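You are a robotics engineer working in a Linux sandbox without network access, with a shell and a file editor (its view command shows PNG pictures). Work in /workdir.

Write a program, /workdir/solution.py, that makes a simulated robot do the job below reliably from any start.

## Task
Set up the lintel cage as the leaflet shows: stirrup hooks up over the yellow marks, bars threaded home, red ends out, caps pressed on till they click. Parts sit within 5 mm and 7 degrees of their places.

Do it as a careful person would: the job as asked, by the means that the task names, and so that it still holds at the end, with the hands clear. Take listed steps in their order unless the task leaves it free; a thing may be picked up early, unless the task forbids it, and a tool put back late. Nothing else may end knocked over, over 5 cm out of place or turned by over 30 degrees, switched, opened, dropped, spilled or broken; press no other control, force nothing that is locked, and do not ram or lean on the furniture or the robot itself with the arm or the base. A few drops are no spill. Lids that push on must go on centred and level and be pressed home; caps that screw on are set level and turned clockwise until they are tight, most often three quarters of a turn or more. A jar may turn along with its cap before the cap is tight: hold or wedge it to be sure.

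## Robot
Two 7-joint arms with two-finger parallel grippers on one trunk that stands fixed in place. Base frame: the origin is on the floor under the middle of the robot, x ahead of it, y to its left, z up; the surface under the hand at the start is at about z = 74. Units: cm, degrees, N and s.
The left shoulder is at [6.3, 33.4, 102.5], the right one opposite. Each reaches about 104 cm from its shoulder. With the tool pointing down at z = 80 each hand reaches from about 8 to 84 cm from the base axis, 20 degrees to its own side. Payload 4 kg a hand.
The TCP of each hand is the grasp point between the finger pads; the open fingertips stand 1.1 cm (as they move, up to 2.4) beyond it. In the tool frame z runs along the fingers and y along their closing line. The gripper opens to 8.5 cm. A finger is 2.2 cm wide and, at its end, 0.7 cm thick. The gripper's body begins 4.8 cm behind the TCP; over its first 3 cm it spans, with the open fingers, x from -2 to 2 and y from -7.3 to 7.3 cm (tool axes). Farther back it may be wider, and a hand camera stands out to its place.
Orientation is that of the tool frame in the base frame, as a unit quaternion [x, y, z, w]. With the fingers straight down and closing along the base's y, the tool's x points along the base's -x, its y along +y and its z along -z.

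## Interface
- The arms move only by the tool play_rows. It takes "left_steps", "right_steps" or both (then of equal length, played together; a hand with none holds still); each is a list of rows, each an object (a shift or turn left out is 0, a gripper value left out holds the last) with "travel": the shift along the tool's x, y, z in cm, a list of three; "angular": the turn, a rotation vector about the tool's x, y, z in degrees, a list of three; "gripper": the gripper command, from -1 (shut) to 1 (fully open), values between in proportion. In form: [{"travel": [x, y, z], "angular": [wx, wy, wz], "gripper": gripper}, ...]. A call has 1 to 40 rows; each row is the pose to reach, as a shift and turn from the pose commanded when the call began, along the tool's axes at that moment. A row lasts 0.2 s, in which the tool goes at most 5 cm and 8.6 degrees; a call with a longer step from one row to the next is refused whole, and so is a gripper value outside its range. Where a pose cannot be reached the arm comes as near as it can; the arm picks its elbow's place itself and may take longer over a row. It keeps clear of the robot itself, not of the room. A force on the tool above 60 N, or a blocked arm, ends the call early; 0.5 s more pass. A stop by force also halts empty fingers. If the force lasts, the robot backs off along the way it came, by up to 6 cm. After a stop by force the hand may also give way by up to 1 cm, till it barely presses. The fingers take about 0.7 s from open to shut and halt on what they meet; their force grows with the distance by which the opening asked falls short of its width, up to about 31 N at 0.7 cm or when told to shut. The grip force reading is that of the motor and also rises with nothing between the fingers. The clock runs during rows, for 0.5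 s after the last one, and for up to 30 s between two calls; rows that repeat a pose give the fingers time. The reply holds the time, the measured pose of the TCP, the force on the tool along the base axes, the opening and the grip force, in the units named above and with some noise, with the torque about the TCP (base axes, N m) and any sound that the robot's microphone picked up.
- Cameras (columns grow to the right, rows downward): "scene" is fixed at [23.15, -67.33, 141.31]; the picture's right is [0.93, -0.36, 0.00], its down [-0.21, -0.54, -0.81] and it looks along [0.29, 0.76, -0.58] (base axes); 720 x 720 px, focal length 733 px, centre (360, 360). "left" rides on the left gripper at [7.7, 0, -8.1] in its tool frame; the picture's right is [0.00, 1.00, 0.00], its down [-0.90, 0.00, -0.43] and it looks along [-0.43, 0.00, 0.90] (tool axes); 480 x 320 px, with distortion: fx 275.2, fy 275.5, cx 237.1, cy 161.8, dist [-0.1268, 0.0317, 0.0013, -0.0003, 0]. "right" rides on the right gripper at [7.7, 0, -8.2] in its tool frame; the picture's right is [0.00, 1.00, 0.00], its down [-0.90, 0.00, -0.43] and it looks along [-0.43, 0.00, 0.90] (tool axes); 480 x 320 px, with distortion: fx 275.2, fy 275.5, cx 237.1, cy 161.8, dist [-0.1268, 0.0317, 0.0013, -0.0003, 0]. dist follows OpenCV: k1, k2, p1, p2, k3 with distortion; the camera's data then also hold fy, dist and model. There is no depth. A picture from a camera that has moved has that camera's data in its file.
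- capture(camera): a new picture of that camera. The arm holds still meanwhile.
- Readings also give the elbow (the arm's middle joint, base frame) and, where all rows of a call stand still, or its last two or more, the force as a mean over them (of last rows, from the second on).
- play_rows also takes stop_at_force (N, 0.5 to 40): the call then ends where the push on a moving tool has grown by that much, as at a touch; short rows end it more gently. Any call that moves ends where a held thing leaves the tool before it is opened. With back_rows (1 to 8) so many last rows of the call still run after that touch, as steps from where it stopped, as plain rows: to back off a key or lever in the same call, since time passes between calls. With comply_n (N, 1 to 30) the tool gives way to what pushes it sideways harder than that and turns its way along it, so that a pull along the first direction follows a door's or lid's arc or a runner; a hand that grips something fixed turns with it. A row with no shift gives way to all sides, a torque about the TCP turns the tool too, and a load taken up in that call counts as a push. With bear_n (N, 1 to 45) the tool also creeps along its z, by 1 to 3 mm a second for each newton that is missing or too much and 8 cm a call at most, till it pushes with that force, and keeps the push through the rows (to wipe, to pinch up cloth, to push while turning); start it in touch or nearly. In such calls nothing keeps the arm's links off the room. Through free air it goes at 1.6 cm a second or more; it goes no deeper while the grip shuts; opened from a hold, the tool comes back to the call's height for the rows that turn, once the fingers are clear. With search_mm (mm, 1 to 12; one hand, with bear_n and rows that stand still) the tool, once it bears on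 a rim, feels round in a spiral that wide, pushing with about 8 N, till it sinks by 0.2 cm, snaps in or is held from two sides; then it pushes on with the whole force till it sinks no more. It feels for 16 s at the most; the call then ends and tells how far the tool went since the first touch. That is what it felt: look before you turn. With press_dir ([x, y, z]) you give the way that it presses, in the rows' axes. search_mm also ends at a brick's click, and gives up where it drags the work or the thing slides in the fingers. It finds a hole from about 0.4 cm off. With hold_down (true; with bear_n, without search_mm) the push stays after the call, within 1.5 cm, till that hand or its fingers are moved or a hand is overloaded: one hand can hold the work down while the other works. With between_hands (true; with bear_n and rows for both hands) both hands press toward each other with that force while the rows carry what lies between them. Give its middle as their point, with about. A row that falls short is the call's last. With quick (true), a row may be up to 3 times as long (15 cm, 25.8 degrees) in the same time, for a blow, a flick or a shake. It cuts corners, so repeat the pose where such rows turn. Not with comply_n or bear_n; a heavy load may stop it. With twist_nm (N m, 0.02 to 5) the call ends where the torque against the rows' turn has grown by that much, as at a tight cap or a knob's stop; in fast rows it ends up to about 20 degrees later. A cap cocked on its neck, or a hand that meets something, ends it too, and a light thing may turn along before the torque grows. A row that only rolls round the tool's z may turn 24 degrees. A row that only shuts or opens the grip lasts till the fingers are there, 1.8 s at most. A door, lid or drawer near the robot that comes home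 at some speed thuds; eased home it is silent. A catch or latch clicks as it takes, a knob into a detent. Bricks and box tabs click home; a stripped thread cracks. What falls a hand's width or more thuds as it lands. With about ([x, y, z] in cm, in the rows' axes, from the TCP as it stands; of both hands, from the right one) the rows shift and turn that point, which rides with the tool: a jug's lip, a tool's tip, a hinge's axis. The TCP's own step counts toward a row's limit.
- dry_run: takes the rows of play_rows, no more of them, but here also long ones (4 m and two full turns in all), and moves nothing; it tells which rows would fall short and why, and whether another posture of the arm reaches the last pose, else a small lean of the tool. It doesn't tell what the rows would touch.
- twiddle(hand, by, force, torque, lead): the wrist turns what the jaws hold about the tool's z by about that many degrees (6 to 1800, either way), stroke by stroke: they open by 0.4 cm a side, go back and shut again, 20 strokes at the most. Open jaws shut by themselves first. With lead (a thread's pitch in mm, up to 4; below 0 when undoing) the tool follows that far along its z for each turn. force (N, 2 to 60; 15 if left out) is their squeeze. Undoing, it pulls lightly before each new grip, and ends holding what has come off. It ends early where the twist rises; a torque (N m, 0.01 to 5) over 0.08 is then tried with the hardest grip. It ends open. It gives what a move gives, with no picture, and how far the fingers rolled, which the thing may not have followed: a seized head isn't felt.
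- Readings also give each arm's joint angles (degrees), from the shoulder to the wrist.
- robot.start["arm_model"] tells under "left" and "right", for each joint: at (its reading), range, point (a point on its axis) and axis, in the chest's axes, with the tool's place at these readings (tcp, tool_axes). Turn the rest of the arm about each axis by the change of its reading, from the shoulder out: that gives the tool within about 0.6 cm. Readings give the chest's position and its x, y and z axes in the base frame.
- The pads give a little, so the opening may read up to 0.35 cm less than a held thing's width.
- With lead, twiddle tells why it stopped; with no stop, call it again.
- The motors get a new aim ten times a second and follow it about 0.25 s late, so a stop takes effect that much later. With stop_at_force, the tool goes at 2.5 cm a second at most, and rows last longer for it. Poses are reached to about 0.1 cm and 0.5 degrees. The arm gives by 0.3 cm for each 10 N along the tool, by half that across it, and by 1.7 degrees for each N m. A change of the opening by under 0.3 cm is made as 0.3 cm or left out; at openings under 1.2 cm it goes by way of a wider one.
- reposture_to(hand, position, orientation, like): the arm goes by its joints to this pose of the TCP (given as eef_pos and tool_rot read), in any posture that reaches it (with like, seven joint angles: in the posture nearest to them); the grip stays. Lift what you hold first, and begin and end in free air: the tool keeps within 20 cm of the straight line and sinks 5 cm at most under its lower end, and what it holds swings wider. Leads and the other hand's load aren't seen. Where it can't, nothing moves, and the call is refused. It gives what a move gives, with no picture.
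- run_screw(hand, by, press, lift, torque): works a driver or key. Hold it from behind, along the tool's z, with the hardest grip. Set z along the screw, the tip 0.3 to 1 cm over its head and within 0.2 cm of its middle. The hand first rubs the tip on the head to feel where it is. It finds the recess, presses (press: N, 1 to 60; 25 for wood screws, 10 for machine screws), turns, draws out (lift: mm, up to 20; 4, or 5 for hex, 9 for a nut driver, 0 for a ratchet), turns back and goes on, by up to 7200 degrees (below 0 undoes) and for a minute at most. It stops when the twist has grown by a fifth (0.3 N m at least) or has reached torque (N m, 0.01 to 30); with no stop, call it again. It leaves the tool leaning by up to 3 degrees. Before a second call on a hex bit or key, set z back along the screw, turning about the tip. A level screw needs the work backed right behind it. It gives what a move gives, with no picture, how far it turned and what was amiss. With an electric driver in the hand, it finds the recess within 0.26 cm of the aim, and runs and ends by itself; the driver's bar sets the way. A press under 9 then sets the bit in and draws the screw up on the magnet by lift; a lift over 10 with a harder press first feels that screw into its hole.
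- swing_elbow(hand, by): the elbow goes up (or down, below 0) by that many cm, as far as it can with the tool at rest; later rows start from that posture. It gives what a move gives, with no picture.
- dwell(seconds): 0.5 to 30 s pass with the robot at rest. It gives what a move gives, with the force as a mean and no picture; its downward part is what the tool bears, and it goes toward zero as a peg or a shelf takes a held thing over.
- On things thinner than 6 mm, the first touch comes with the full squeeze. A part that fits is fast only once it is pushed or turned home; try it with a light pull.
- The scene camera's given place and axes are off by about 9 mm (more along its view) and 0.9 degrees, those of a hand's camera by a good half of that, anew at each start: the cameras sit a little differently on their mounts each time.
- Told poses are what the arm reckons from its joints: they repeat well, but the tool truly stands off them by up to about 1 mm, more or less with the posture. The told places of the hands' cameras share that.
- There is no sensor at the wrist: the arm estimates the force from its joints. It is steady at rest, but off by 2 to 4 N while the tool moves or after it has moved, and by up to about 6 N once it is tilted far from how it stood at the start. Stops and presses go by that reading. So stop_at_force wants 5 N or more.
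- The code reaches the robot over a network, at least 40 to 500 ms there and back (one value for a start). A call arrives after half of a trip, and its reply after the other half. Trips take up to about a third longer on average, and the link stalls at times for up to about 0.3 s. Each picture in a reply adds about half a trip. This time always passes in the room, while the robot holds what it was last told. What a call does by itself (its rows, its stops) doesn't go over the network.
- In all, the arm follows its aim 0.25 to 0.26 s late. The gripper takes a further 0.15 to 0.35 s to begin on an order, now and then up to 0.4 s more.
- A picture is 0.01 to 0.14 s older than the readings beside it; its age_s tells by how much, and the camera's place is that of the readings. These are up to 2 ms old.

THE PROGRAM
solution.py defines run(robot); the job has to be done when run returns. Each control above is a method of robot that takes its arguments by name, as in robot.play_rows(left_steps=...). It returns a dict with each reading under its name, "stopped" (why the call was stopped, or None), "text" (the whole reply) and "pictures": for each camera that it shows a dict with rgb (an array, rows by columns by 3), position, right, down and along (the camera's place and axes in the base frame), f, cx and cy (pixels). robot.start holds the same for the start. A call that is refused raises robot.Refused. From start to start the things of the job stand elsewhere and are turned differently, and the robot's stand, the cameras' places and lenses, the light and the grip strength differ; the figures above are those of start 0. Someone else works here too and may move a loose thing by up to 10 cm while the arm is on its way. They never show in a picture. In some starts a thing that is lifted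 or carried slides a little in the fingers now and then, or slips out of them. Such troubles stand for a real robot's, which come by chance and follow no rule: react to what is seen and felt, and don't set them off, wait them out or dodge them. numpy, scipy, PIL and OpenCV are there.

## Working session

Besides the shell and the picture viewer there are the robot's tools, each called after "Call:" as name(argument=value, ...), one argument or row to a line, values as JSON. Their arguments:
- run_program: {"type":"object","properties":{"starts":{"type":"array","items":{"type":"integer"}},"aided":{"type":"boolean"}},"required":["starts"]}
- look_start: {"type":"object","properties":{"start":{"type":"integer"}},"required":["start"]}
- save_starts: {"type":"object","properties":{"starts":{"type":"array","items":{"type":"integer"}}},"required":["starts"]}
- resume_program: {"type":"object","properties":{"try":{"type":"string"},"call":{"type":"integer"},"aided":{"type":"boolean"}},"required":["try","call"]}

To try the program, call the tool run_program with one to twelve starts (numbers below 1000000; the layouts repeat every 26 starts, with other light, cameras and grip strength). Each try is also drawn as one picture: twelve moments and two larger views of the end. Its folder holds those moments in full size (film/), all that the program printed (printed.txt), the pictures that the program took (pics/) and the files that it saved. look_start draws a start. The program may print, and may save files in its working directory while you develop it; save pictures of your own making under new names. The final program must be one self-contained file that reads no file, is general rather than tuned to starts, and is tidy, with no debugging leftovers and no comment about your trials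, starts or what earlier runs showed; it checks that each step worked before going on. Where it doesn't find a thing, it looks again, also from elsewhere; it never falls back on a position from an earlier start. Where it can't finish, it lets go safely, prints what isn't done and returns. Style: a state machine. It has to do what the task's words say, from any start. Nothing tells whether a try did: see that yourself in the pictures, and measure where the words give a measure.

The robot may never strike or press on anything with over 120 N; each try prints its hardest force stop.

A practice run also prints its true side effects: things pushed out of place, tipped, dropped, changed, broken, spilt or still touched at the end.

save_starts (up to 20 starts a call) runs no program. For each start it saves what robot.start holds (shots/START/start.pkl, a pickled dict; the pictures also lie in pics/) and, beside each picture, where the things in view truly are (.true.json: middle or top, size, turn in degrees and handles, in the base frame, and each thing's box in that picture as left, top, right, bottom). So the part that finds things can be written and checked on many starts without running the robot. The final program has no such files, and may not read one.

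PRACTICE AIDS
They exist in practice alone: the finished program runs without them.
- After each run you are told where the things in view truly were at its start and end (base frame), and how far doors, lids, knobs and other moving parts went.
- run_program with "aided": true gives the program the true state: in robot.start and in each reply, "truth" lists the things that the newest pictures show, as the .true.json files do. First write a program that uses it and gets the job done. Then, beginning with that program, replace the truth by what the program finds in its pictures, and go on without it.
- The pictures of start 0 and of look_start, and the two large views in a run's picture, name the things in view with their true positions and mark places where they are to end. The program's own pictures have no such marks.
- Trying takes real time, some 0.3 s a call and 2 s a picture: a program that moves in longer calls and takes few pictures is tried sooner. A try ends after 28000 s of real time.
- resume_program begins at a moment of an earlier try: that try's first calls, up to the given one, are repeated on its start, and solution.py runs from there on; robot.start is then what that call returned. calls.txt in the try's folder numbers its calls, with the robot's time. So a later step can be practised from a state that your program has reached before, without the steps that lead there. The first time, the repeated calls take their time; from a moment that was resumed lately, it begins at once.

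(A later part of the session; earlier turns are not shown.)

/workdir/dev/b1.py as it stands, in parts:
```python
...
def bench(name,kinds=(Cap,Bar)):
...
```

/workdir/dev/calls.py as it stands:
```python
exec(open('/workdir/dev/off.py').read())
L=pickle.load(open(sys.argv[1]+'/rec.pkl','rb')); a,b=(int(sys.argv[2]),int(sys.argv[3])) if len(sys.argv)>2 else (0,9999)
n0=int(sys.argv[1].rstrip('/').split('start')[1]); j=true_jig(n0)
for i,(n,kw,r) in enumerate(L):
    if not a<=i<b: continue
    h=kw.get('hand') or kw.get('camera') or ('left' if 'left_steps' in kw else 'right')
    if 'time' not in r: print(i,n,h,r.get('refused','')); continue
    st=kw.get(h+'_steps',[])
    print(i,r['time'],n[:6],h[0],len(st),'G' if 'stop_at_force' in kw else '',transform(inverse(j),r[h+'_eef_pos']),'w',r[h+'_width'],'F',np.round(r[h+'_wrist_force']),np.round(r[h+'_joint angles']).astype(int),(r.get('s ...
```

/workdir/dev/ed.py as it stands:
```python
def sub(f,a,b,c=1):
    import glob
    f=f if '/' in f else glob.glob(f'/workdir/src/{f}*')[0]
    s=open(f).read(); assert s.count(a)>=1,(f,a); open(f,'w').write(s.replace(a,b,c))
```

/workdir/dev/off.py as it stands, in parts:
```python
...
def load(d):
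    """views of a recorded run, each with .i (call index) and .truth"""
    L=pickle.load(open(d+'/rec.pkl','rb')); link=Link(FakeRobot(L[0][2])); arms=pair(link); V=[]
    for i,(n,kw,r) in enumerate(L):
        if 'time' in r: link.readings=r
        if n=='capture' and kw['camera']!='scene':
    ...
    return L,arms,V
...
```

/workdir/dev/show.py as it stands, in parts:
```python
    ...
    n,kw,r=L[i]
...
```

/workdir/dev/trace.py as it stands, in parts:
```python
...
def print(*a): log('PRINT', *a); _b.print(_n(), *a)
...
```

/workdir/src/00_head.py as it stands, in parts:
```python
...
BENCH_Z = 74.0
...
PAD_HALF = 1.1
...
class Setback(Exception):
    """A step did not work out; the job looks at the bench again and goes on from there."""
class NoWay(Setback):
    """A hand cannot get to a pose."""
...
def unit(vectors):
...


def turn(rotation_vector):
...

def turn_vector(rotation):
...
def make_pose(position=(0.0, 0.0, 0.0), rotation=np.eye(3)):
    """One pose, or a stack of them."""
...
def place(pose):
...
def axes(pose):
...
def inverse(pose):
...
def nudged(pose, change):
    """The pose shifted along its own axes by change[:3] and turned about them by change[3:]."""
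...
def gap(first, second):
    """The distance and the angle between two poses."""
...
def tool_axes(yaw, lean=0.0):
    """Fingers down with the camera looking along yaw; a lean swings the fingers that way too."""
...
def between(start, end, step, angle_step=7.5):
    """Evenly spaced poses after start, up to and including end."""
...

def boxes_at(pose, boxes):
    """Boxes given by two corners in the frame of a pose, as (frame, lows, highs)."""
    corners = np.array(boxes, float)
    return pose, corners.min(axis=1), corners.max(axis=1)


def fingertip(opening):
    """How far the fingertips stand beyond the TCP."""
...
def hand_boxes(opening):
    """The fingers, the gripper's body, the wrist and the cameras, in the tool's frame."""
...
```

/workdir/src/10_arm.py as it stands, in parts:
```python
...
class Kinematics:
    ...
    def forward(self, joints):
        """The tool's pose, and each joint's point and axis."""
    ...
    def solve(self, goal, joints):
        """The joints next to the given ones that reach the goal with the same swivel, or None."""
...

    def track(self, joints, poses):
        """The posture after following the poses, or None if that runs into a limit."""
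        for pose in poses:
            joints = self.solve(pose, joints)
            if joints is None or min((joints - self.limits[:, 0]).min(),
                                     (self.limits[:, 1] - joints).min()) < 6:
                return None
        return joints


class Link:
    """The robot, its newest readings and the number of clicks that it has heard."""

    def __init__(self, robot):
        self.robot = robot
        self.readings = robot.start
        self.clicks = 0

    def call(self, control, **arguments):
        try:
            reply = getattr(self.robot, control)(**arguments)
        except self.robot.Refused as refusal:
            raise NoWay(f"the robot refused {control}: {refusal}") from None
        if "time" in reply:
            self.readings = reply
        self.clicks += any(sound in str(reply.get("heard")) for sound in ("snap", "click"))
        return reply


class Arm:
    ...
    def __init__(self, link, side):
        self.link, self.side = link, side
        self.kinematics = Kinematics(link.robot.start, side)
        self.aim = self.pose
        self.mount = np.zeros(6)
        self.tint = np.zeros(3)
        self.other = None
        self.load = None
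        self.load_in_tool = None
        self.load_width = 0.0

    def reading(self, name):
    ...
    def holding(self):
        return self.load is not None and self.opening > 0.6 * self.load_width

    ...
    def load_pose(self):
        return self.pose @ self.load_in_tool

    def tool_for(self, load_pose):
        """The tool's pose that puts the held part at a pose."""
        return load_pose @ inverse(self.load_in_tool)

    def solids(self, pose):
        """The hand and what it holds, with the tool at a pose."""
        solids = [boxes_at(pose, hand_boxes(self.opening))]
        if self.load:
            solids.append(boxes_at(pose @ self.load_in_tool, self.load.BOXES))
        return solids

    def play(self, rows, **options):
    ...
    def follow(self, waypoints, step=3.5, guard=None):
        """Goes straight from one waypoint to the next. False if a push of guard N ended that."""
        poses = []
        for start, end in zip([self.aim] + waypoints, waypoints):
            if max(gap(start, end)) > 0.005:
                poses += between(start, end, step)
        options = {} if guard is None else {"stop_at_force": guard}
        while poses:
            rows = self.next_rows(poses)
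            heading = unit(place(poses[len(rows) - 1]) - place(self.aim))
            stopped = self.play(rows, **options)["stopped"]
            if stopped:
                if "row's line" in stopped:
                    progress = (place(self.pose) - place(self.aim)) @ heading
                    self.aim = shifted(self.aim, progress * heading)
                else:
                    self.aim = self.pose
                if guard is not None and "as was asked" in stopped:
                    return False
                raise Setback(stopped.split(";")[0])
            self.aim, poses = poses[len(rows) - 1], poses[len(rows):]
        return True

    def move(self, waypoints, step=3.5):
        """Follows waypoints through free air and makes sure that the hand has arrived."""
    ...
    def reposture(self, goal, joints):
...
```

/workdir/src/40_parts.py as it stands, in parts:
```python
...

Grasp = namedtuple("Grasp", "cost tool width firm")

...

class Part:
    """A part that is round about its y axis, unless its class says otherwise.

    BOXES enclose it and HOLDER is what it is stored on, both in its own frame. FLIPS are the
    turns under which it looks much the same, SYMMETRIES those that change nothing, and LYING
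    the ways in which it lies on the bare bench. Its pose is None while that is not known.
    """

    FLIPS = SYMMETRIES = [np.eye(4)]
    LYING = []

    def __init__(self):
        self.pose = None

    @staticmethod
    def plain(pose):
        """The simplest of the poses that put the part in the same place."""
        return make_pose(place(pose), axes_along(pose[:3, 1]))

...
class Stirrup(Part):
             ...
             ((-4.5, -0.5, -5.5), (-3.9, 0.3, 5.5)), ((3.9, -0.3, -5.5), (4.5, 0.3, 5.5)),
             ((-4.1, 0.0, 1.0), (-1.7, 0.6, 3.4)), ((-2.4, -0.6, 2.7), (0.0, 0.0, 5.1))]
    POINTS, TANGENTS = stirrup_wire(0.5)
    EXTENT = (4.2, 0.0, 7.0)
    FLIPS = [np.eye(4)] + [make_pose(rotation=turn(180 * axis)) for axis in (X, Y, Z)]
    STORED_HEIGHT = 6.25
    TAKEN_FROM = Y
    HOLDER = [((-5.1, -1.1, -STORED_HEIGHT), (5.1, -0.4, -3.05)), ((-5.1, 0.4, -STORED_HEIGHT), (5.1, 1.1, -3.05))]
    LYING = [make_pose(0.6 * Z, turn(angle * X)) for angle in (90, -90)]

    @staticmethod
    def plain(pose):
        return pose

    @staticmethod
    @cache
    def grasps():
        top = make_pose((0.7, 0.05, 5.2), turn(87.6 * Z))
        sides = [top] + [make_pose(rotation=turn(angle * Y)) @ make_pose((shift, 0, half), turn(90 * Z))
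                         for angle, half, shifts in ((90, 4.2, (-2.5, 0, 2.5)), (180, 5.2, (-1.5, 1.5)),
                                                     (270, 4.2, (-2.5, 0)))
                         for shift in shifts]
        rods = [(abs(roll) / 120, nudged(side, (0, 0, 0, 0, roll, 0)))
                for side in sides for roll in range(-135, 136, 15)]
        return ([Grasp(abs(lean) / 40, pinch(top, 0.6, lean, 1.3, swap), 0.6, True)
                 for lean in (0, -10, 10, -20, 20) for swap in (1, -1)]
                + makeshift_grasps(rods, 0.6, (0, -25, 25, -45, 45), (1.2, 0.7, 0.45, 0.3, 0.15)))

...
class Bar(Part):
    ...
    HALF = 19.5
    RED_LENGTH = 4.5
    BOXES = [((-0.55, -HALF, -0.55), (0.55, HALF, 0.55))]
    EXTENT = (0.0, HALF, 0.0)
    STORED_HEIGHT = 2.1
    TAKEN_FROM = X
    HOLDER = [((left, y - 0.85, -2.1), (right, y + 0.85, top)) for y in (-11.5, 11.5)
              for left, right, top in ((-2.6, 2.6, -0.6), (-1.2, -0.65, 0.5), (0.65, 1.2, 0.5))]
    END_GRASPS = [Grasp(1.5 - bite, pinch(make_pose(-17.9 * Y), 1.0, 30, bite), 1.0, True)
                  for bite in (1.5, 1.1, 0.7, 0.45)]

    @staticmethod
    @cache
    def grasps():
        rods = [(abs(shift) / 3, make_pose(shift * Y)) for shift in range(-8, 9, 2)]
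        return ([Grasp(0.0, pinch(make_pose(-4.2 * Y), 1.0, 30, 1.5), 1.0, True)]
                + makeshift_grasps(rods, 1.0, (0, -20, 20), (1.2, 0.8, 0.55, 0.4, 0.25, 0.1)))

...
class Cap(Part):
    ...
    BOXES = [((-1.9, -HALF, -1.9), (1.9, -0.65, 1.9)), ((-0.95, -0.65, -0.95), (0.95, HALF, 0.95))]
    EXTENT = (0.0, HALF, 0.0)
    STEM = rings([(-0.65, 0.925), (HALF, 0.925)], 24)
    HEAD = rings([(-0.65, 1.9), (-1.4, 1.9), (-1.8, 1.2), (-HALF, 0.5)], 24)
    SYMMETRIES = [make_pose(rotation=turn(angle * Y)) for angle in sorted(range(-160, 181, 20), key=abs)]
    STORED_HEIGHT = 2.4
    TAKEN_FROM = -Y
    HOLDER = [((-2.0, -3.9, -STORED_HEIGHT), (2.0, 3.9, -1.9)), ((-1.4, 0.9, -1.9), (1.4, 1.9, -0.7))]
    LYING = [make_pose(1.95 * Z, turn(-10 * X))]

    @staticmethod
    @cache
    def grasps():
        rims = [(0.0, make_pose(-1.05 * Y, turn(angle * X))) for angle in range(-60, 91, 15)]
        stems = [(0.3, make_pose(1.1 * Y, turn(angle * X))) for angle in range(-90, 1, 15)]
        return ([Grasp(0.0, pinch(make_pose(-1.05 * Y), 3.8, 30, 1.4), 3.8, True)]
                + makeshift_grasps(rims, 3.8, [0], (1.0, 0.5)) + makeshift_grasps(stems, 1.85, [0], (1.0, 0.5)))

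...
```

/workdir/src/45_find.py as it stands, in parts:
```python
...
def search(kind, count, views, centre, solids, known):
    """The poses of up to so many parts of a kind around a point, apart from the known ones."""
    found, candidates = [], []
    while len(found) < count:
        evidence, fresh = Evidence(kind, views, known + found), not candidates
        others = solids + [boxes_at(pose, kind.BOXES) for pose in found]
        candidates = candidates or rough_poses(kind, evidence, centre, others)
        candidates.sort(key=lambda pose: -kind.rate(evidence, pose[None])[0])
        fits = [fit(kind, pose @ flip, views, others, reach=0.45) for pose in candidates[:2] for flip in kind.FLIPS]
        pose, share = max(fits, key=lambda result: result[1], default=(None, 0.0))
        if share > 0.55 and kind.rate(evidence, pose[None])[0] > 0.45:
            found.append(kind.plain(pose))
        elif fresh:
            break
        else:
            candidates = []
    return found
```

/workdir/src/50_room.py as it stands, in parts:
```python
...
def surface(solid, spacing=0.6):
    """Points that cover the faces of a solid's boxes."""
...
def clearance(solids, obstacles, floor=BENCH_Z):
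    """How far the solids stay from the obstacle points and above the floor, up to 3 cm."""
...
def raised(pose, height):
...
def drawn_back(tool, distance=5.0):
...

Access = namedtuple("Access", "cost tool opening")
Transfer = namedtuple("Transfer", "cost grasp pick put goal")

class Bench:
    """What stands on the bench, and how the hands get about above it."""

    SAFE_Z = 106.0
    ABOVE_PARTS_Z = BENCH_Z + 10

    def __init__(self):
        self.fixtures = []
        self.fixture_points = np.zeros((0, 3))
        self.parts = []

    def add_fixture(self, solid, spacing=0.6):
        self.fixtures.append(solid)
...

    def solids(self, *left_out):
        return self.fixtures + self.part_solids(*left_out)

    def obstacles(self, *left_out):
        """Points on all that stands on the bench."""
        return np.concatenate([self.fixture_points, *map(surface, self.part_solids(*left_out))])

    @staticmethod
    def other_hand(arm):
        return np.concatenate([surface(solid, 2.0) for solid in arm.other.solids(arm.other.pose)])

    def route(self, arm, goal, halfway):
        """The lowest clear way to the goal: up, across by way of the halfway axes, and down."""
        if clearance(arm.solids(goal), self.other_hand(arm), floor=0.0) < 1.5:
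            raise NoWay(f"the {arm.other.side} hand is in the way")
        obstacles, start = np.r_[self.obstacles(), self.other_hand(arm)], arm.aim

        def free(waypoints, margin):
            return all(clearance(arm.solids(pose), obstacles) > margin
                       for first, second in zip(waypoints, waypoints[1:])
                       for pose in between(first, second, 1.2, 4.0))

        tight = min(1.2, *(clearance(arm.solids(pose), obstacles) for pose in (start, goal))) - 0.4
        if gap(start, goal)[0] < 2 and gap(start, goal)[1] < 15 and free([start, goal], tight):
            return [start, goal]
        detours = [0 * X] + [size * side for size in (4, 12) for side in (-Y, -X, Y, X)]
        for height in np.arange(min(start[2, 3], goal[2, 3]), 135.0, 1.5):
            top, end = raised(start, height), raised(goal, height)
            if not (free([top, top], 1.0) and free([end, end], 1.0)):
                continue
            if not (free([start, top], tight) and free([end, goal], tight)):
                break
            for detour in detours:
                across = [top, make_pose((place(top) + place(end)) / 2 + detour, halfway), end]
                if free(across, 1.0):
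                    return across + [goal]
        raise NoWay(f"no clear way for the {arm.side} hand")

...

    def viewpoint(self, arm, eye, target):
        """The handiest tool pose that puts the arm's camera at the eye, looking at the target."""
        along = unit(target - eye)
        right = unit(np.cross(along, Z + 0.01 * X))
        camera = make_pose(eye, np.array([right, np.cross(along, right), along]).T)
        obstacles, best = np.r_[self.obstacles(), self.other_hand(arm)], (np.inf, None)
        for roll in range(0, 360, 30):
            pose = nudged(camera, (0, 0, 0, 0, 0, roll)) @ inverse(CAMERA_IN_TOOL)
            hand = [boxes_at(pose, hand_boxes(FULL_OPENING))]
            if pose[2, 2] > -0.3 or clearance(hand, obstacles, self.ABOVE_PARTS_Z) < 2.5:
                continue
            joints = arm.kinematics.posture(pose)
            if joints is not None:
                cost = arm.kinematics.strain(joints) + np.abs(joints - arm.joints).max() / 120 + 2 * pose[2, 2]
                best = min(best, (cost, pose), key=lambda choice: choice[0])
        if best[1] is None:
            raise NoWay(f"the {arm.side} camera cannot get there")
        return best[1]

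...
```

```bash
cd /workdir && cat runs/022_start8/log.txt | sed 's/array//g' | cut -c1-300
```

```text
1 start 403.7 tcp [-10.52   4.58   2.02] 0.59 [-0.2 -0.9  1.2] [ 0.22 -0.15  0.21] [(([ 0.11, 11.08,  5.48]), 1), (([-5.19,  3.14,  0.47]), 86), (([-17.41,   2.89,   2.77]), 1), (([-17.41,  -2.13,   2.77]), 1), (([-17.42,  -7.14,   2.77]), 1)]
3 up 405.3 tcp [-10.54   4.59   6.  ] 0.59 [ 0.9 -0.5 -0.9] [0.1  0.14 0.07] [(([ 0.11, 11.08,  5.48]), 1), (([-5.4 ,  3.32,  2.27]), 110), (([-17.41,   2.89,   2.77]), 1), (([-17.41,  -2.13,   2.77]), 1), (([-17.42,  -7.14,   2.77]), 1)]
5 up 406.8 tcp [-10.59   4.61  10.  ] 0.59 [-0.1  0.  -0.6] [0.05 0.02 0.07] [(([ 0.11, 11.08,  5.48]), 1), (([-5.61,  3.41,  5.87]), 115), (([-17.41,   2.89,   2.77]), 1), (([-17.41,  -2.13,   2.77]), 1), (([-17.42,  -7.14,   2.77]), 1)]
7 up 408.5 tcp [-10.54   4.64  14.02] 0.59 [0.6 0.1 0. ] [0.   0.13 0.09] [(([ 0.11, 11.08,  5.48]), 1), (([-5.82,  3.49,  9.47]), 119), (([-17.41,   2.89,   2.77]), 1), (([-17.41,  -2.13,   2.77]), 1), (([-17.42,  -7.14,   2.77]), 1)]
9 up 410.1 tcp [-10.6    4.59  18.02] 0.59 [ 0.7 -0.3 -0.4] [0.06 0.08 0.03] [(([ 0.11, 11.08,  5.48]), 1), (([-5.82,  3.49, 13.47]), 120), (([-17.41,   2.89,   2.77]), 1), (([-17.41,  -2.13,   2.77]), 1), (([-17.42,  -7.14,   2.77]), 1)]
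11 wait 413.2 tcp [-10.58   4.62  17.99] 0.59 [ 0.5 -0.6 -0.5] [0.13 0.04 0.07] [(([ 0.11, 11.08,  5.48]), 1), (([-5.82,  3.49, 13.37]), 121), (([-17.41,   2.89,   2.77]), 1), (([-17.41,  -2.13,   2.77]), 1), (([-17.42,  -7.14,   2.77]), 1)]
13 wait 416.3 tcp [-10.58   4.62  17.99] 0.59 [ 0.5 -0.4 -0.5] [0.05 0.06 0.06] [(([ 0.11, 11.08,  5.48]), 1), (([-5.82,  3.49, 13.37]), 121), (([-17.41,   2.89,   2.77]), 1), (([-17.41,  -2.13,   2.77]), 1), (([-17.42,  -7.14,   2.77]), 1)]
15 wait 419.5 tcp [-10.58   4.62  17.99] 0.59 [ 0.5 -0.5 -0.4] [0.09 0.06 0.04] [(([ 0.11, 11.08,  5.48]), 1), (([-5.92,  3.48, 13.37]), 121), (([-17.41,   2.89,   2.77]), 1), (([-17.41,  -2.13,   2.77]), 1), (([-17.42,  -7.14,   2.77]), 1)]
17 wait 422.6 tcp [-10.58   4.62  17.99] 0.59 [ 0.6 -0.5 -0.5] [0.07 0.08 0.07] [(([ 0.11, 11.08,  5.48]), 1), (([-5.92,  3.48, 13.37]), 121), (([-17.41,   2.89,   2.77]), 1), (([-17.41,  -2.13,   2.77]), 1), (([-17.42,  -7.14,   2.77]), 1)]
19 wait 425.8 tcp [-10.58   4.62  17.99] 0.59 [ 0.5 -0.4 -0.6] [0.09 0.03 0.05] [(([ 0.11, 11.08,  5.48]), 1), (([-5.92,  3.48, 13.37]), 121), (([-17.41,   2.89,   2.77]), 1), (([-17.41,  -2.13,   2.77]), 1), (([-17.42,  -7.14,   2.77]), 1)]
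21 wait 428.9 tcp [-10.58   4.62  17.99] 0.59 [ 0.8 -0.5 -0.5] [0.09 0.1  0.07] [(([ 0.11, 11.08,  5.48]), 1), (([-5.92,  3.48, 13.37]), 121), (([-17.41,   2.89,   2.77]), 1), (([-17.41,  -2.13,   2.77]), 1), (([-17.42,  -7.14,   2.77]), 1)]
23 wait 440.0 tcp [-10.58   4.62  17.99] 0.59 [ 0.5 -0.2 -0.4] [0.05 0.04 0.07] [(([ 0.11, 11.08,  5.48]), 1), (([-5.92,  3.48, 13.27]), 122), (([-17.41,   2.89,   2.77]), 1), (([-17.41,  -2.13,   2.77]), 1), (([-17.42,  -7.14,   2.77]), 1)]
25 wait 451.2 tcp [-10.58   4.62  17.99] 0.59 [ 0.8 -0.3 -0.5] [0.06 0.09 0.05] [(([ 0.11, 11.08,  5.48]), 1), (([-5.92,  3.48, 13.27]), 122), (([-17.41,   2.89,   2.77]), 1), (([-17.41,  -2.13,   2.77]), 1), (([-17.42,  -7.14,   2.77]), 1)]
27 wait 462.3 tcp [-10.58   4.62  17.99] 0.59 [ 0.8 -0.3 -0.5] [0.07 0.09 0.06] [(([ 0.11, 11.08,  5.48]), 1), (([-5.92,  3.48, 13.27]), 123), (([-17.41,   2.89,   2.77]), 1), (([-17.41,  -2.13,   2.77]), 1), (([-17.42,  -7.14,   2.77]), 1)]
29 wait 473.4 tcp [-10.58   4.62  17.99] 0.59 [ 0.8 -0.1 -0.5] [0.02 0.11 0.06] [(([ 0.11, 11.08,  5.48]), 1), (([-6.03,  3.58, 13.17]), 124), (([-17.41,   2.89,   2.77]), 1), (([-17.41,  -2.13,   2.77]), 1), (([-17.42,  -7.14,   2.77]), 1)]
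```

```bash
cd /workdir && python dev/calls.py runs/021_start3 96 103 | cut -c1-150; python - <<'E'
import pickle
L=pickle.load(open('/workdir/runs/021_start3/rec.pkl','rb'))
for i in range(97,104):
    if L[i][0]=='reposture_to': print(i,L[i][1])
E
awk '$1>=77' runs/021_start4/log.txt | grep -v "locate stirrup.*err.* [0-2]$" | grep -v "== recover\|== survey\|PRINT seat" | head -56 | sed 's/array//g; s/moved \[[^]]*\]//' | cut -c1-170
```

```text
96 257.5 play_r l 11 G [ 5.65 10.8  10.18] w 2.76 F [ 1. -1.  0.] [35 62 40 55 -1 84 37]  
97 259.1 play_r l 1  [ 5.62 10.83 10.17] w 0.6 F [ 1. -1.  0.] [35 62 40 55 -1 84 37]  
98 260.8 play_r l 4  [ 5.54 10.83 17.73] w 0.6 F [-0.  0. -1.] [34 57 40 50  2 93 40]  
99 262.7 play_r l 6  [ 5.47 10.85 32.77] w 0.6 F [-0. -0. -1.] [ 27  56  44  21   1 118  50]  
100 reposture_to left it found no way there; nothing moved
101 reposture_to left it found no way there; nothing moved
102 reposture_to left it found no way there; nothing moved
100 {'hand': 'left', 'position': [39.73515733981295, 32.692275793886786, 114.0], 'orientation': [0.13037635735942985, 0.8423515874507232, -0.4830598472477428, -0.20024732841643642], 'like': [-37.01198313276413, 35.49115213831094, -20.0, 73.12783945066698, -31.54302703116438, 120.57621994525485, -151.44468735768348]}
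101 {'hand': 'left', 'position': [39.73515733981295, 32.692275793886786, 114.0], 'orientation': [0.13037635735942985, 0.8423515874507232, -0.4830598472477428, -0.20024732841643642], 'like': [-37.01198313276413, 35.49115213831094, -20.0, 73.12783945066698, -31.54302703116438, 120.57621994525485, -151.44468735768348]}
102 {'hand': 'left', 'position': [39.73515733981295, 32.692275793886786, 114.0], 'orientation': [0.13037635735942985, 0.8423515874507232, -0.4830598472477428, -0.20024732841643642], 'like': [-37.01198313276413, 35.49115213831094, -20.0, 73.12783945066698, -31.54302703116438, 120.57621994525485, -151.44468735768348]}
103 {'hand': 'left', 'position': [39.73515733981295, 32.692275793886786, 114.0], 'orientation': [0.13037635735942985, 0.8423515874507232, -0.4830598472477428, -0.20024732841643642], 'like': [-37.01198313276413, 35.49115213831094, -20.0, 73.12783945066698, -31.54302703116438, 120.57621994525485, -151.44468735768348]}
77 DROPPED stirrup [ 0.01 11.    7.84  0.08  0.11 -0.14]
95 search stirrup 1 1 views 6
95   locate stirrup [0.72] [ 0.16 10.87  5.93  2.65  6.31 -0.49]  err [-0.01 -0.04  0.05] 6
95   transfer 10 1 cpu 0.1 (([0.  , 0.46, 0.21, 2.8 , 2.8 ]), ([0.7 , 0.05, 6.29]), ([-0.01,  0.01, -1.  ]), ([ 0.,  0., -1.]))
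95 == pick stirrup 4 t 252.5 cpu 23
100 == seat_stirrup stirrup 4 t 267.6 cpu 23
103 DROPPED stirrup [ -6.44   8.79  11.88   1.21  -0.69 114.95]
119 search stirrup 1 1 views 6
119   locate stirrup [0.73] [-8.84 11.47  0.68 30.03 33.98 89.46]  err [ 0.08 -0.06 -0.01] 41
119   transfer 10 1 cpu 0.0 None
119   transfer 7610 4 cpu 10.4 (([3.96, 0.79, 0.15, 2.8 , 2.8 ]), ([3.7 , 1.87, 3.1 ]), ([ 0.37,  0.25, -0.89]), ([ 0.23, -0.88, -0.42]))
119 == pick stirrup 4 t 310.9 cpu 39
121   locate stirrup [0.92] [-8.89 11.5   0.76 30.35 33.85 89.25]  err [ 0.04 -0.03  0.08] 41
124 == lay_down stirrup 4 t 336.5 cpu 40
132   load [0.7, 0.71] change [ 0.17 -0.62 -0.17 -5.71 -1.28  1.34] err [ 0.1  -0.06 -0.09] 4
135   load [0.72] change [-0.08 -0.03  0.06  0.41  0.35  1.4 ] err [ 0.04 -0.05  0.01] 2
137   let go [-17.45  12.89   2.77  -0.32   0.02  -0.29] F [1.5 1.5 2.8] err [ 0.08 -0.17 -0.02] 0
157 search stirrup 1 1 views 6
157   transfer 10 1 cpu 0.1 (([0.  , 0.77, 0.21, 2.8 , 2.8 ]), ([0.7 , 0.05, 6.29]), ([-0.01,  0.01, -1.  ]), ([ 0.,  0., -1.]))
157 == pick stirrup 4 t 420.2 cpu 47
164 == seat_stirrup stirrup 4 t 443.0 cpu 47
169   load [0.85] change [-0.28 -0.19 -0.15 -0.74  0.44 -1.3 ] err [ 0.25  0.26 -0.15] 1
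171   let go [ -0.05   5.5    5.51   0.23  -0.43 179.82] F [0.5 0.7 1. ] err [ 0.09  0.09 -0.28] 2
173 == verify stirrup 4 t 464.2 cpu 48
175   transfer 10 1 cpu 0.0 (([0.  , 0.21, 0.21, 2.8 , 2.8 ]), ([0.7 , 0.05, 6.29]), ([ 0.01,  0.03, -1.  ]), ([ 0.,  0., -1.]))
175 == pick stirrup 3 t 464.2 cpu 48
180 == seat_stirrup stirrup 3 t 474.4 cpu 48
185   load [0.82] change [ 0.09  0.09 -0.17  0.05  0.3  -1.18] err [ 0.11  0.11 -0.17] 1
188 DROPPED stirrup [ 0.02 -0.04 10.01 -0.2  -0.15 -0.28]
206 search stirrup 1 1 views 6
206   locate stirrup [0.75] [ -0.12  -0.59   6.86  10.74 -59.52  -7.51]  err [ 0.04 -0.01  0.08] 60
206   transfer 10 1 cpu 0.1 (([0.25, 1.22, 0.26, 2.8 , 2.8 ]), ([0.92, 0.04, 6.45]), ([ 0.76,  0.13, -0.63]), ([-0.17,  0.01, -0.98]))
206 == pick stirrup 3 t 532.7 cpu 55
209   locate stirrup [0.7] [ -0.09  -0.49   6.92  10.73 -59.56  -7.07]  err [0.06 0.09 0.13] 60
212 == seat_stirrup stirrup 3 t 553.8 cpu 56
218   load [0.82] change [ 0.03  0.08 -0.15  0.22 -0.02 -1.33] err [ 0.18  0.13 -0.14] 0
220   let go [ 0.01 -0.01  5.52 -0.13 -0.03 -0.18] F [1.1 0.8 0.8] err [ 0.17 -0.03 -0.27] 1
222 == verify stirrup 3 t 572.7 cpu 56
224   transfer 10 1 cpu 0.1 (([0.  , 0.26, 0.21, 2.8 , 2.8 ]), ([0.7 , 0.05, 6.29]), ([-0.01,  0.02, -1.  ]), ([ 0.,  0., -1.]))
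224 == pick stirrup 2 t 572.7 cpu 56
230 == seat_stirrup stirrup 2 t 587.7 cpu 57
234   !  thud F [-0.5 -0.1  0.7]
235 DROPPED stirrup [  0.01  -5.53  12.03  -0.34   0.21 179.86]
252 search stirrup 1 0 views 6
266 search stirrup 1 0 views 6
280 search stirrup 1 0 views 6
293 search stirrup 1 0 views 6
307 search stirrup 1 0 views 6
326 search stirrup 1 1 views 6
326   locate stirrup [0.52] [ 17.52  42.13  -1.58 -84.98 -55.29 100.9 ]  err [17.35 31.21 -7.46] 6
326   transfer 10 1 cpu 0.0 None
326   transfer 7610 8 cpu 10.8 (([3.83, 0.08, 1.08, 2.8 , 2.8 ]), ([-5.75, -1.55,  0.39]), ([ 0.3 ,  0.25, -0.92]), ([ 0.64,  0.64, -0.42]))
326 == pick stirrup 2 t 853.5 cpu 103
328   locate stirrup [0.14] [ 17.52  42.13  -1.58 -84.98 -55.29 100.9 ]  err [17.35 31.21 -7.46] 6
328 PRINT pick: the stirrup is no longer where it was
339 search stirrup 1 0 views 5
```

```bash
cd /workdir && python dev/show.py runs/021_start4 243 245 247 257 259 261 | cut -c1-100; for d in runs/017_*; do python dev/calls.py $d | grep repost | awk '{printf "%s%s:%s ", $1,$4,($0 ~ /w (0\.[0-9]|3\.7)/ ? "LOAD" : "")}'; echo; done; cat runs/017_*/log.txt | grep -A1 "== verify" | grep locate | python -c "
import sys,re,numpy as np
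np.set_printoptions(suppress=True,precision=2)
R={}
for l in sys.stdin:
    A=[np.array(x.replace(',',' ').split(),float) for x in re.findall(r'\[([-\d\s.,e]*)\]',l)]; k=l.split()[2]; p=A[1]
    from scipy.spatial.transform import Rotation as Ro
    if k=='stirrup':
        r=Ro.from_rotvec(p[3:],degrees=True); r=r if abs(p[5])<90 else Ro.from_rotvec([0,0,180],degrees=True)*r
        e=[p[0],(p[1]+2.75)%5.5-2.75,p[2]-5.5,*r.as_rotvec(degrees=True)]
    else: e=[abs(p[0])-3.125,p[1]-(-2.6 if k=='bar' else -21.6),p[2]-(1.3 if p[2]<5 else 9.57),p[3],0,p[5]]
    R.setdefault(k,[]).append(e)
for k,e in R.items():
    e=np.array(e); print(k,e.mean(0),np.abs(e).max(0),'dist',np.sort(np.linalg.norm(e[:,:3],axis=1))[-3:],'ang',np.sort(np.linalg.norm(e[:,3:],axis=1))[-3:])
"
```

```text
243 [('stirrup', [0.2, 10.9, 5.9], 6), ('stirrup', [12.5, -16.6, -3.0], 88)]
245 [('stirrup', [0.2, 10.9, 5.9], 6), ('stirrup', [12.5, -16.6, -3.0], 88)]
247 [('stirrup', [0.2, 10.9, 5.9], 6), ('stirrup', [12.5, -16.6, -3.0], 88)]
257 play_rows
259 play_rows
261 play_rows
4l: 14l: 77l: 115l: 174l: 194l: 210l: 230l: 253l: 289l: 308l: 324l: 398l: 414l: 
7l: 46r: 59l: 80l: 289l: 317l: 378l: 391r: 399l: 415l: 
4l: 14l: 67r: 80l: 117l: 176l: 196l: 214l: 234l: 256l: 292l: 318l: 334l: 383l: 392l: 412l: 428l: 
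4l: 14l: 58l: 62l: 80l: 115l: 288l: 297l: 321l: 391l: 411l: 426l: 
7l: 58l: 79l: 212l: 234l: 278l: 374l: 398l: 414l: 
4l: 14l: 58l: 62l: 80l: 115l: 288l: 373l: 397l: 414l: 
7l: 45r: 65l: 86l: 294l: 313l: 336l: 355l: 387l: 392r: 409l: 424l: 
4l: 8l: 59l: 85l:LOAD 114l: 177l: 199l: 215l: 235l: 298l: 317l: 333l: 352l: 383l: 405l: 424l: 
stirrup [-0.06  0.01 -0.05 -0.61 -0.15 -0.05] [0.24 0.2  0.17 3.1  2.27 1.98] dist [0.23 0.26 0.27] ang [3.01 3.4  3.58]
bar [-0.    0.05 -0.08 -0.03  0.   -0.15] [0.17 0.29 0.19 0.76 0.   0.75] dist [0.28 0.28 0.36] ang [0.85 0.92 1.01]
cap [-0.   -0.04 -0.02  0.06  0.    0.65] [0.12 0.17 0.11 0.81 0.   2.93] dist [0.18 0.19 0.2 ] ang [2.24 2.38 2.97]
```

View /workdir/v/s.png

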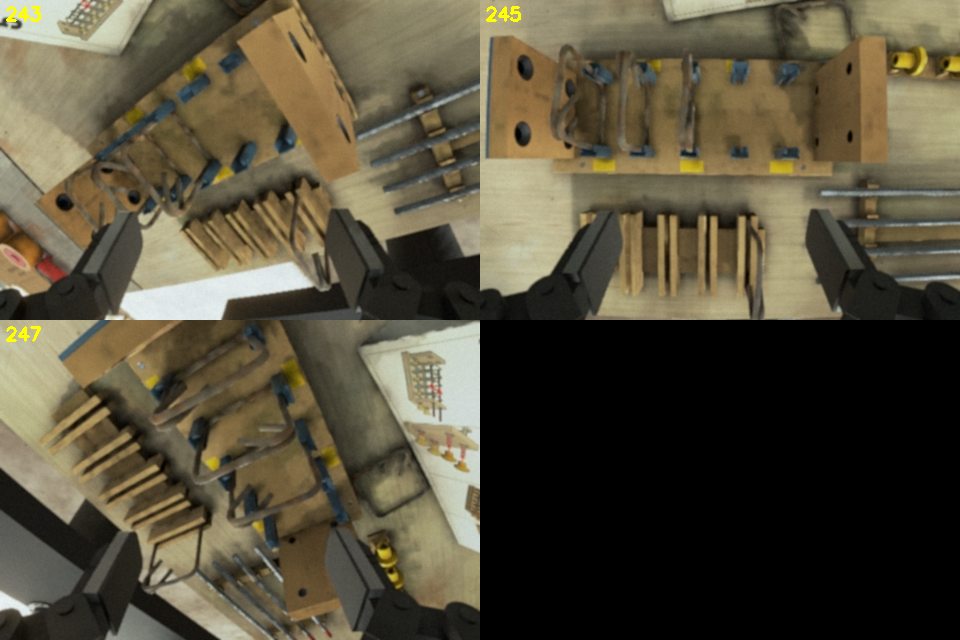

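```bash
cd /workdir && python dev/calls.py runs/021_start11 110 122 | cut -c1-150; python - <<'E'
import pickle,glob,collections
C=collections.Counter()
for d in glob.glob('/workdir/runs/021_*')+glob.glob('/workdir/runs/017_*'):
    L=pickle.load(open(d+'/rec.pkl','rb'))
    for i,(n,kw,r) in enumerate(L):
        for k in r: C[k]+=1
        if d.endswith('021_start11') and 113<=i<=118 and n=='play_rows': print(i,[round(x,1) for x in kw['left_steps'][-1].get('travel',[])],[l for l in r['text'].split('\n') if not l.startswith(('left_','right_','chest','time'))])
print(C)
E
```

```text
110 capture right 
111 capture left 
112 245.8 play_r l 6  [ 0.65 11.12 23.82] w 0.59 F [ 1. -1. -2.] [  6  65  55   2 -55 114   4]  
113 reposture_to left it found no way there; nothing moved
114 248.0 play_r l 6  [ 1.23 10.87  7.9 ] w 0.12 F [ 2. -4. 28.] [ 21  66  55  44 -49  85  22]  
115 248.7 play_r l 1  [ 1.23 10.88  7.89] w 0.08 F [-0. -3. 28.] [ 20  66  56  43 -49  85  21]  
116 249.8 dwell r 0  [-9.04 -7.22 25.1 ] w 8.5 F [-1. -2. -1.] [  30   35   -1   72  -23   42 -141]  
117 251.8 play_r l 1  [1.19 9.99 7.79] w 2.69 F [  1. -10.  -1.] [ 21  66  55  43 -49  85  21]  
118 253.1 play_r l 3  [ 0.72 11.14 10.54] w 2.81 F [ 2. -1.  0.] [ 19  65  54  40 -48  89  20]  
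119 257.3 play_r r 14  [-15.98 -49.83  32.03] w 8.5 F [-2. -1.  2.] [  5  18   4  75  -1  86 -90]  
120 260.7 play_r l 14  [-14.79  -1.05  18.08] w 2.81 F [ 2. -0. -2.] [ 58  29  49  99 -18  42 104]  
121 261.8 dwell r 0  [-15.95 -49.78  32.01] w 8.5 F [-2. -0.  3.] [  5  18   4  75  -1  86 -90]  
114 [-0.0, 0.0, 18.2] ["left joints allow a turn about the tool's z of: [160.0, -200.0]"]
115 [0.0, -0.0, 0.1] ["left joints allow a turn about the tool's z of: [160.0, -200.0]"]
117 [] ["left joints allow a turn about the tool's z of: [160.0, -200.0]"]
118 [0.0, 0.0, -5.0] ["left joints allow a turn about the tool's z of: [160.0, -200.0]"]
Counter({'stopped': 5436, 'text': 5436, 'truth': 5436, 'pictures': 5436, 'time': 3831, 'left_eef_pos': 3831, 'left_tool_rot': 3831, 'left_wrist_force': 3831, 'left_torque': 3831, 'left_width': 3831, 'left_gripper_force': 3831, 'left_joint angles': 3831, 'left_elbow': 3831, 'right_eef_pos': 3831, 'right_tool_rot': 3831, 'right_wrist_force': 3831, 'right_torque': 3831, 'right_width': 3831, 'right_gripper_force': 3831, 'right_joint angles': 3831, 'right_elbow': 3831, 'chest position': 3831, 'chest axes': 3831, "left joints allow a turn about the tool's z of": 1845, "right joints allow a turn about the tool's z of": 1704, 'taken': 1605, 'left_mean force': 661, 'right_mean force': 661, 'heard': 37, 'refused': 28, 'stopped in row 8 (right hand)': 21, 'arm_model': 14, 'stopped in row 7 (left hand)': 10, 'stopped in row 5 (right hand)': 6, 'left hand out of reach, approached as far as the arm can': 5, 'stopped in row 6 (left hand)': 5, 'stopped in row 4 (right hand)': 2, 'stopped in row 5 (left hand)': 1, 'stopped in row 2 (left hand)': 1, 'stopped in row 8 (left hand)': 1, 'stopped in row 13 (left hand)': 1, 'stopped in row 11 (right hand)': 1, 'stopped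 in row 10 (right hand)': 1, 'the right tool went since the first touch': 1, 'stopped in row 3 (right hand)': 1})
```

```bash
cd /workdir && python - <<'E'
import pickle,glob,collections
for d in glob.glob('/workdir/runs/021_*')+glob.glob('/workdir/runs/017_*'):
    L=pickle.load(open(d+'/rec.pkl','rb'))
    for i,(n,kw,r) in enumerate(L):
        for l in r.get('text','').split('\n'):
            if 'out of reach' in l: print(d[-11:],i,l)
        if 'refused' in r and '017' in d: print(d[-11:],i,kw['hand'],r)
E
awk '$1>=237' runs/021_start9/log.txt | grep -v "locate stirrup.*err.* [0-2]$" | grep -v "== recover\|== survey\|PRINT seat" | head -16 | sed 's/array//g; s/moved \[[^]]*\]//' | cut -c1-170
```

```text
021_start11 78 left hand out of reach, approached as far as the arm can: row 1 (row 1: joint 4 at its end (1 is at the shoulder); short by 3.3 cm and 0.0 degrees)
021_start11 112 left hand out of reach, approached as far as the arm can: row 2 (row 2: joint 4 at its end (1 is at the shoulder); short by 0.6 cm and 0.0 degrees)
021_start11 206 left hand out of reach, approached as far as the arm can: row 1 (row 1: joint 4 at its end (1 is at the shoulder); short by 2.7 cm and 0.0 degrees)
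021_start11 244 left hand out of reach, approached as far as the arm can: row 2 (row 2: joint 4 at its end (1 is at the shoulder); short by 1.3 cm and 0.0 degrees)
/021_start3 99 left hand out of reach, approached as far as the arm can: row 5 (row 5: joint 6 at its end (1 is at the shoulder); short by 0.5 cm and 0.0 degrees)
237 DROPPED stirrup [ -6.63  -2.29  11.99   0.32  -2.15 123.26]
255 search stirrup 1 1 views 6
255   locate stirrup [0.69] [-10.36   5.71  -1.2  -30.82 112.12 113.85]  err [-0.07 -0.03 -0.06] 90
255   transfer 10 1 cpu 0.0 None
255   transfer 7610 8 cpu 5.3 (([6.4 , 2.58, 1.27, 2.2 , 2.2 ]), ([-3.56,  2.4 ,  0.14]), ([ 0.61, -0.43, -0.67]), ([-0.3 , -0.85, -0.42]))
255 == pick stirrup 2 t 603.3 cpu 84
259   locate stirrup [0.83] [-10.22   5.71  -1.16 -30.69 111.38 114.29]  err [ 0.07 -0.02 -0.03] 90
262 == lay_down stirrup 2 t 634.0 cpu 84
268   load [0.42, 0.33, 0.4, 0.32, 0.39, 0.39, 0.33, 0.35, 0.29] change [-0.16 -0.3  -0.21  1.47 -0.29 -1.15] err [ 0.18  1.3  -0.  ] 2
270   ! stopped in row 6 (left hand): the force on the tool changed  None F [ 0.9 -1.3  0.7]
271 PRINT lay_down: the stirrup does not come to rest
271 == lay_down stirrup 2 t 652.1 cpu 85
273   load [0.37, 0.34, 0.4, 0.37, 0.4, 0.41, 0.35, 0.43, 0.22] change [ 0.09  0.08  0.14 17.54 -3.2   0.57] err [0.26 1.43 0.06] 1
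276   load [0.53, 0.52, 0.54, 0.46, 0.54, 0.49, 0.54, 0.42, 0.49] change [-0.07 -0.04  0.03 -7.59  0.52 -0.47] err [ 0.22  1.24 -0.38] 17
279   load [0.44, 0.47, 0.48, 0.35, 0.48, 0.47, 0.39, 0.45, 0.41] change [-0.02 -0.18  0.1  -7.14  1.39  0.09] err [ 0.13  1.16 -0.07] 9
281   ! stopped in row 6 (left hand): the force on the tool changed  None F [ 1.  -0.9  1.7]
```

```bash
cd /workdir && cp -r src /tmp/src_021 && cat > /tmp/e.py <<'E'
exec(open('/workdir/dev/ed.py').read())
import re
def block(f,a,b,new):
    import glob
    f=glob.glob(f'/workdir/src/{f}*')[0]; s=open(f).read(); i=s.index(a); j=s.index(b,i) if b else len(s); open(f,'w').write(s[:i]+new+s[j:])
# geometry
sub('00','''def boxes_at(''','''def path(waypoints, step, angle_step=7.5):
    """Poses on the straight lines from the first waypoint through all the others."""
    return [pose for start, end in zip(waypoints, waypoints[1:]) if max(gap(start, end)) > 0.005
            for pose in between(start, end, step, angle_step)]


def swung(pose, pivot, angles):
    """The pose turned about the axes of a pivot."""
    return nudged(pivot, (0, 0, 0, *angles)) @ inverse(pivot) @ pose


def boxes_at(''')
# arm
block('10','    def track(self','            joints = self.solve(pose','''    def track(self, joints, waypoints):
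        """The posture after following the waypoints, or None if that runs into a limit."""
        for pose in path(waypoints, 6.0, 15.0):
''')
sub('10','''        self.load = None
        self.load_in_tool = None
        self.load_width = 0.0
''','''        self.load = self.grasp = None
''')
sub('10','0.6 * self.load_width','0.6 * self.grasp.width')
sub('10','return self.pose @ self.load_in_tool','return self.pose @ inverse(self.grasp.tool)')
sub('10','return load_pose @ inverse(self.load_in_tool)','return load_pose @ self.grasp.tool')
sub('10','boxes_at(pose @ self.load_in_tool, self.load.BOXES)','boxes_at(pose @ inverse(self.grasp.tool), self.load.BOXES)')
block('10','''        poses = []
        for start, end in zip([self.aim]''','''        options = {}''','''        poses = path([self.aim] + waypoints, step)
''')
sub('10','''            stopped = self.play(rows, **options)["stopped"]
''','''            reply = self.play(rows, **options)
            stopped = reply["stopped"]
''')
sub('10','''                raise Setback(stopped.split(";")[0])
            self.aim, poses''','''                raise Setback(stopped.split(";")[0])
            if "out of reach" in reply["text"]:
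                self.aim = self.pose
                raise NoWay(f"out of the {self.side} arm's reach")
            self.aim, poses''')
sub('10','''"""The robot, its newest readings and the number of clicks that it has heard."""''','''"""The robot, its newest readings and whether it has heard a click."""''')
sub('10','self.clicks = 0','self.clicked = False')
sub('10','self.clicks += any','self.clicked |= any')
# parts
block('40','Grasp = namedtuple','class Part:','''# The tool's pose is given in the part's frame, and the pinched rod's in the tool's frame.
Grasp = namedtuple("Grasp", "cost tool rod width firm")


def pinch(cost, rod, width, lean, bite, swap=1, firm=True):
    """The grasp on a rod that runs along the y axis of a frame, coming down its z.

    The fingers lean toward y, their pads reach past the rod's axis by the bite, and the
    camera looks along y, or against it if swap is -1.
    """
    sine, cosine = np.sin(np.radians(swap * lean)), np.cos(np.radians(lean))
    inset = min(PAD_HALF, bite / (2 * abs(sine) + 1e-6))
    contact = (np.sign(sine) * (PAD_HALF - inset), 0.0,
               fingertip(width) - (bite - inset * abs(sine)) / cosine)
    rotation = tool_axes(90 * swap, swap * lean)
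    tool = make_pose(-rotation @ contact, rotation)
    return Grasp(cost, rod @ tool, inverse(tool), width, firm)


def makeshift_grasps(rods, width, leans, bites):
    """Grasps that will do for a part that lies awkwardly; the rods are (cost, frame)."""
    return [pinch(2 + cost + abs(lean) / 60 + (0.3 + abs(lean) / 150) / bite, rod, width, lean, bite, swap, False)
            for (cost, rod), lean, bite, swap in itertools.product(rods, leans, bites, (1, -1))]


''')
sub('40',''', SYMMETRIES those that change nothing, and LYING
    the ways in which it lies on the bare bench. Its''',''', SYMMETRIES those that change nothing, and SLIPS
    the turns that it may make between the pads. Its''')
sub('40','    LYING = []\n','    SLIPS = [(pitch, 0, 0) for pitch in (0, -3, 3, -7, 7, -12, 12, -18, 18, -25, 25)]\n')
sub('40','    LYING = [make_pose(0.6 * Z, turn(angle * X)) for angle in (90, -90)]\n','    SLIPS = sorted(itertools.product(range(-18, 19, 9), range(-60, 61, 10), [0]), key=np.linalg.norm)\n')
sub('40','    LYING = [make_pose(1.95 * Z, turn(-10 * X))]\n','')
sub('40','''[Grasp(abs(lean) / 40, pinch(top, 0.6, lean, 1.3, swap), 0.6, True)''','''[pinch(abs(lean) / 40, top, 0.6, lean, 1.3, swap)''')
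sub('40','''[Grasp(1.5 - bite, pinch(make_pose(-17.9 * Y), 1.0, 30, bite), 1.0, True)
                  for bite''','''[pinch(1.5 - bite, make_pose(-17.9 * Y), 1.0, 30, bite) for bite''')
sub('40','[Grasp(0.0, pinch(make_pose(-4.2 * Y), 1.0, 30, 1.5), 1.0, True)]','[pinch(0.0, make_pose(-4.2 * Y), 1.0, 30, 1.5)]')
sub('40','[Grasp(0.0, pinch(make_pose(-1.05 * Y), 3.8, 30, 1.4), 3.8, True)]','[pinch(0.0, make_pose(-1.05 * Y), 3.8, 30, 1.4)]')
sub('40','rods = [(abs(roll) / 120, nudged','rods = [(abs(roll) / 120 + (side is not top), nudged')
sub('45','if share > 0.55 and','if share > 0.6 and')
# bench
block('50','Access = namedtuple','class Bench','''class Access(namedtuple("Access", "cost pose grasp opening")):
    """How the open hand gets to and from a grasp on a part that lies at a pose."""

    @property
    def tool(self):
        return self.pose @ self.grasp.tool


''')
sub('50','''        self.parts = []
''','''        self.parts = []
        self.failed_tools = []
''')
block('50','    def route(self','    def viewpoint(','''    def route(self, arm, start, goal, halfway=None):
        """The lowest clear way to the goal: up, across by way of the halfway axes, and down."""
        if clearance(arm.solids(goal), self.other_hand(arm), floor=0.0) < 1.5:
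            raise NoWay(f"the {arm.other.side} hand is in the way")
        if halfway is None:
            halfway = axes(start) @ turn(turn_vector(axes(start).T @ axes(goal)) / 2)
        obstacles = np.r_[self.obstacles(), self.other_hand(arm)]

        def free(waypoints, margin):
            return all(clearance(arm.solids(pose), obstacles) > margin
                       for pose in waypoints[:1] + path(waypoints, 1.2, 4.0))

        wide = 2.5 if arm.load and not arm.grasp.firm else 1.0
        tight = min(1.2, *(clearance(arm.solids(pose), obstacles) for pose in (start, goal))) - 0.4
        if gap(start, goal)[0] < 2 and gap(start, goal)[1] < 15 and free([start, goal], tight):
            return [start, start, goal]
        detours = [0 * X] + [size * side for size in (4, 12) for side in (-Y, -X, Y, X)]
        for height in np.arange(min(start[2, 3], goal[2, 3]), 135.0, 1.5):
            top, end = raised(start, height), raised(goal, height)
            if not (free([top], wide) and free([end], wide)):
                continue
            if not (free([start, top], tight) and free([end, goal], tight)):
                break
            for detour in detours:
                across = [top, make_pose((place(top) + place(end)) / 2 + detour, halfway), end]
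                if free(across, wide):
                    return [start, *across, goal]
        raise NoWay(f"no clear way for the {arm.side} hand")

    def travel(self, arm, goal):
        """Takes a hand through free air to a pose, and the arm into an easy posture."""
        kinematics, halfway = arm.kinematics, None
        joints = kinematics.posture(goal)
        if joints is None:
            raise NoWay(f"out of the {arm.side} arm's reach")
        if abs(joints[6] - arm.joints[6]) > 120:
            by_joints = axes(kinematics.forward((arm.joints + joints) / 2)[0])
            fingers = unit(arm.aim[:3, 2] + goal[:3, 2])
            halfway = turn(np.degrees(np.cross(by_joints[:, 2], fingers))) @ by_joints
        waypoints = self.route(arm, arm.aim, goal, halfway)
        reached = kinematics.track(arm.joints, waypoints)
        extra_strain = kinematics.strain(reached) - kinematics.strain(joints)
        if extra_strain > 6 or not arm.load and (extra_strain > 1.5 or np.abs(reached - joints).max() > 70):
            return self.swing_over(arm, goal, joints)
        arm.follow(waypoints[1:2], 2.0)
        arm.follow(waypoints[2:-1])
        return arm.move([goal])

    def swing_over(self, arm, goal, joints):
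        """Goes to a pose by way of a change of posture high above the bench, near the shoulder if need be."""
        kinematics = arm.kinematics

        def above(pose):
            return raised(pose, self.SAFE_Z + (8 if arm.load else 0))

        def near_shoulder(pose):
            outward = (place(pose) - kinematics.shoulder) * (X + Y)
            upright = turn(np.degrees(np.cross(pose[:3, 2], -Z))) @ axes(pose)
            return above(make_pose(place(pose) - outward + 45 * unit(outward), upright))

        for aloft in (above, near_shoulder):
            with suppress(NoWay):
                up, down = self.route(arm, arm.aim, aloft(arm.aim)), self.route(arm, aloft(goal), goal)
                posture = kinematics.track(joints, down[::-1])
                if posture is not None:
                    arm.follow(up[1:], 2.5)
                    arm.reposture(down[0], posture)
                    return arm.move(down[1:])
        raise NoWay(f"the {arm.side} arm cannot change its posture")

''')
block('50','''    @staticmethod
    def access(''',None,'''    def access(self, arm, part, pose, grasp, obstacles):
        """The access to a grasp on a part that lies at a pose, or None. Those that have failed cost more."""
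        tool = pose @ grasp.tool

        def room(opening, distance, points):
            return clearance([boxes_at(drawn_back(tool, distance), hand_boxes(opening))], points, BENCH_Z - 1)

        if (tool[2, 2] > 0.05 or clearance([boxes_at(tool, hand_boxes(grasp.width))], obstacles[:0]) < 0
                or room(grasp.width, 0, obstacles) < 0.1):
            return None
        points = np.r_[obstacles, surface(boxes_at(pose, part.BOXES))]
        least, opening = max((min(0.8, *(room(opening, distance, points) for distance in (0, 2, 5))), opening)
                             for opening in grasp.width + np.array([0.9, 1.6, 2.2]))
        joints = arm.kinematics.posture(drawn_back(tool)) if least > 0.1 else None
        strain = np.inf if joints is None else arm.kinematics.strain(arm.kinematics.solve(tool, joints))
        failures = sum(np.less(gap(tool, failed), (2, 20)).all() for failed in self.failed_tools)
        cost = strain / 2 + 2 * (0.8 - least) + failures
        return Access(cost, pose, grasp, opening) if cost < np.inf else None

    def put(self, arm, part, grasp, goals, obstacles):
        """The easiest access to one of the goals for a part in a grasp, or None."""
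        accesses = [self.access(arm, part, goal, grasp, obstacles) for goal in goals]
        return min(filter(None, accesses), key=lambda access: access.cost, default=None)

    def pick(self, arm, part, grasps, goals=()):
        """The easiest access to a part, with a grasp that also suits one of the goals if any are given."""
        obstacles, best, least = self.obstacles(part), None, np.inf
        for symmetry in part.SYMMETRIES:
            for grasp in sorted(grasps, key=lambda grasp: grasp.cost):
                if grasp.cost + 0.2 > least:
                    break
                pick = self.access(arm, part, part.plain(part.pose) @ symmetry, grasp, obstacles)
                if pick and grasp.cost + pick.cost + 0.2 < least:
                    put = self.put(arm, part, grasp, goals, obstacles) if goals else pick
                    if put and grasp.cost + pick.cost + put.cost < least:
                        best, least = pick, grasp.cost + pick.cost + put.cost
            if best:
                break
        return best


''')
E
python /tmp/e.py; sed -n '/def measure_jig/,/return self.survey/p' src/60_job.py > /tmp/mj.txt; sed -n '/def find_jig/,/the jig does not show/p' src/60_job.py > /tmp/fj.txt; wc -l /tmp/mj.txt /tmp/fj.txt
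```

```text
  25 /tmp/mj.txt
  14 /tmp/fj.txt
  39 total
```

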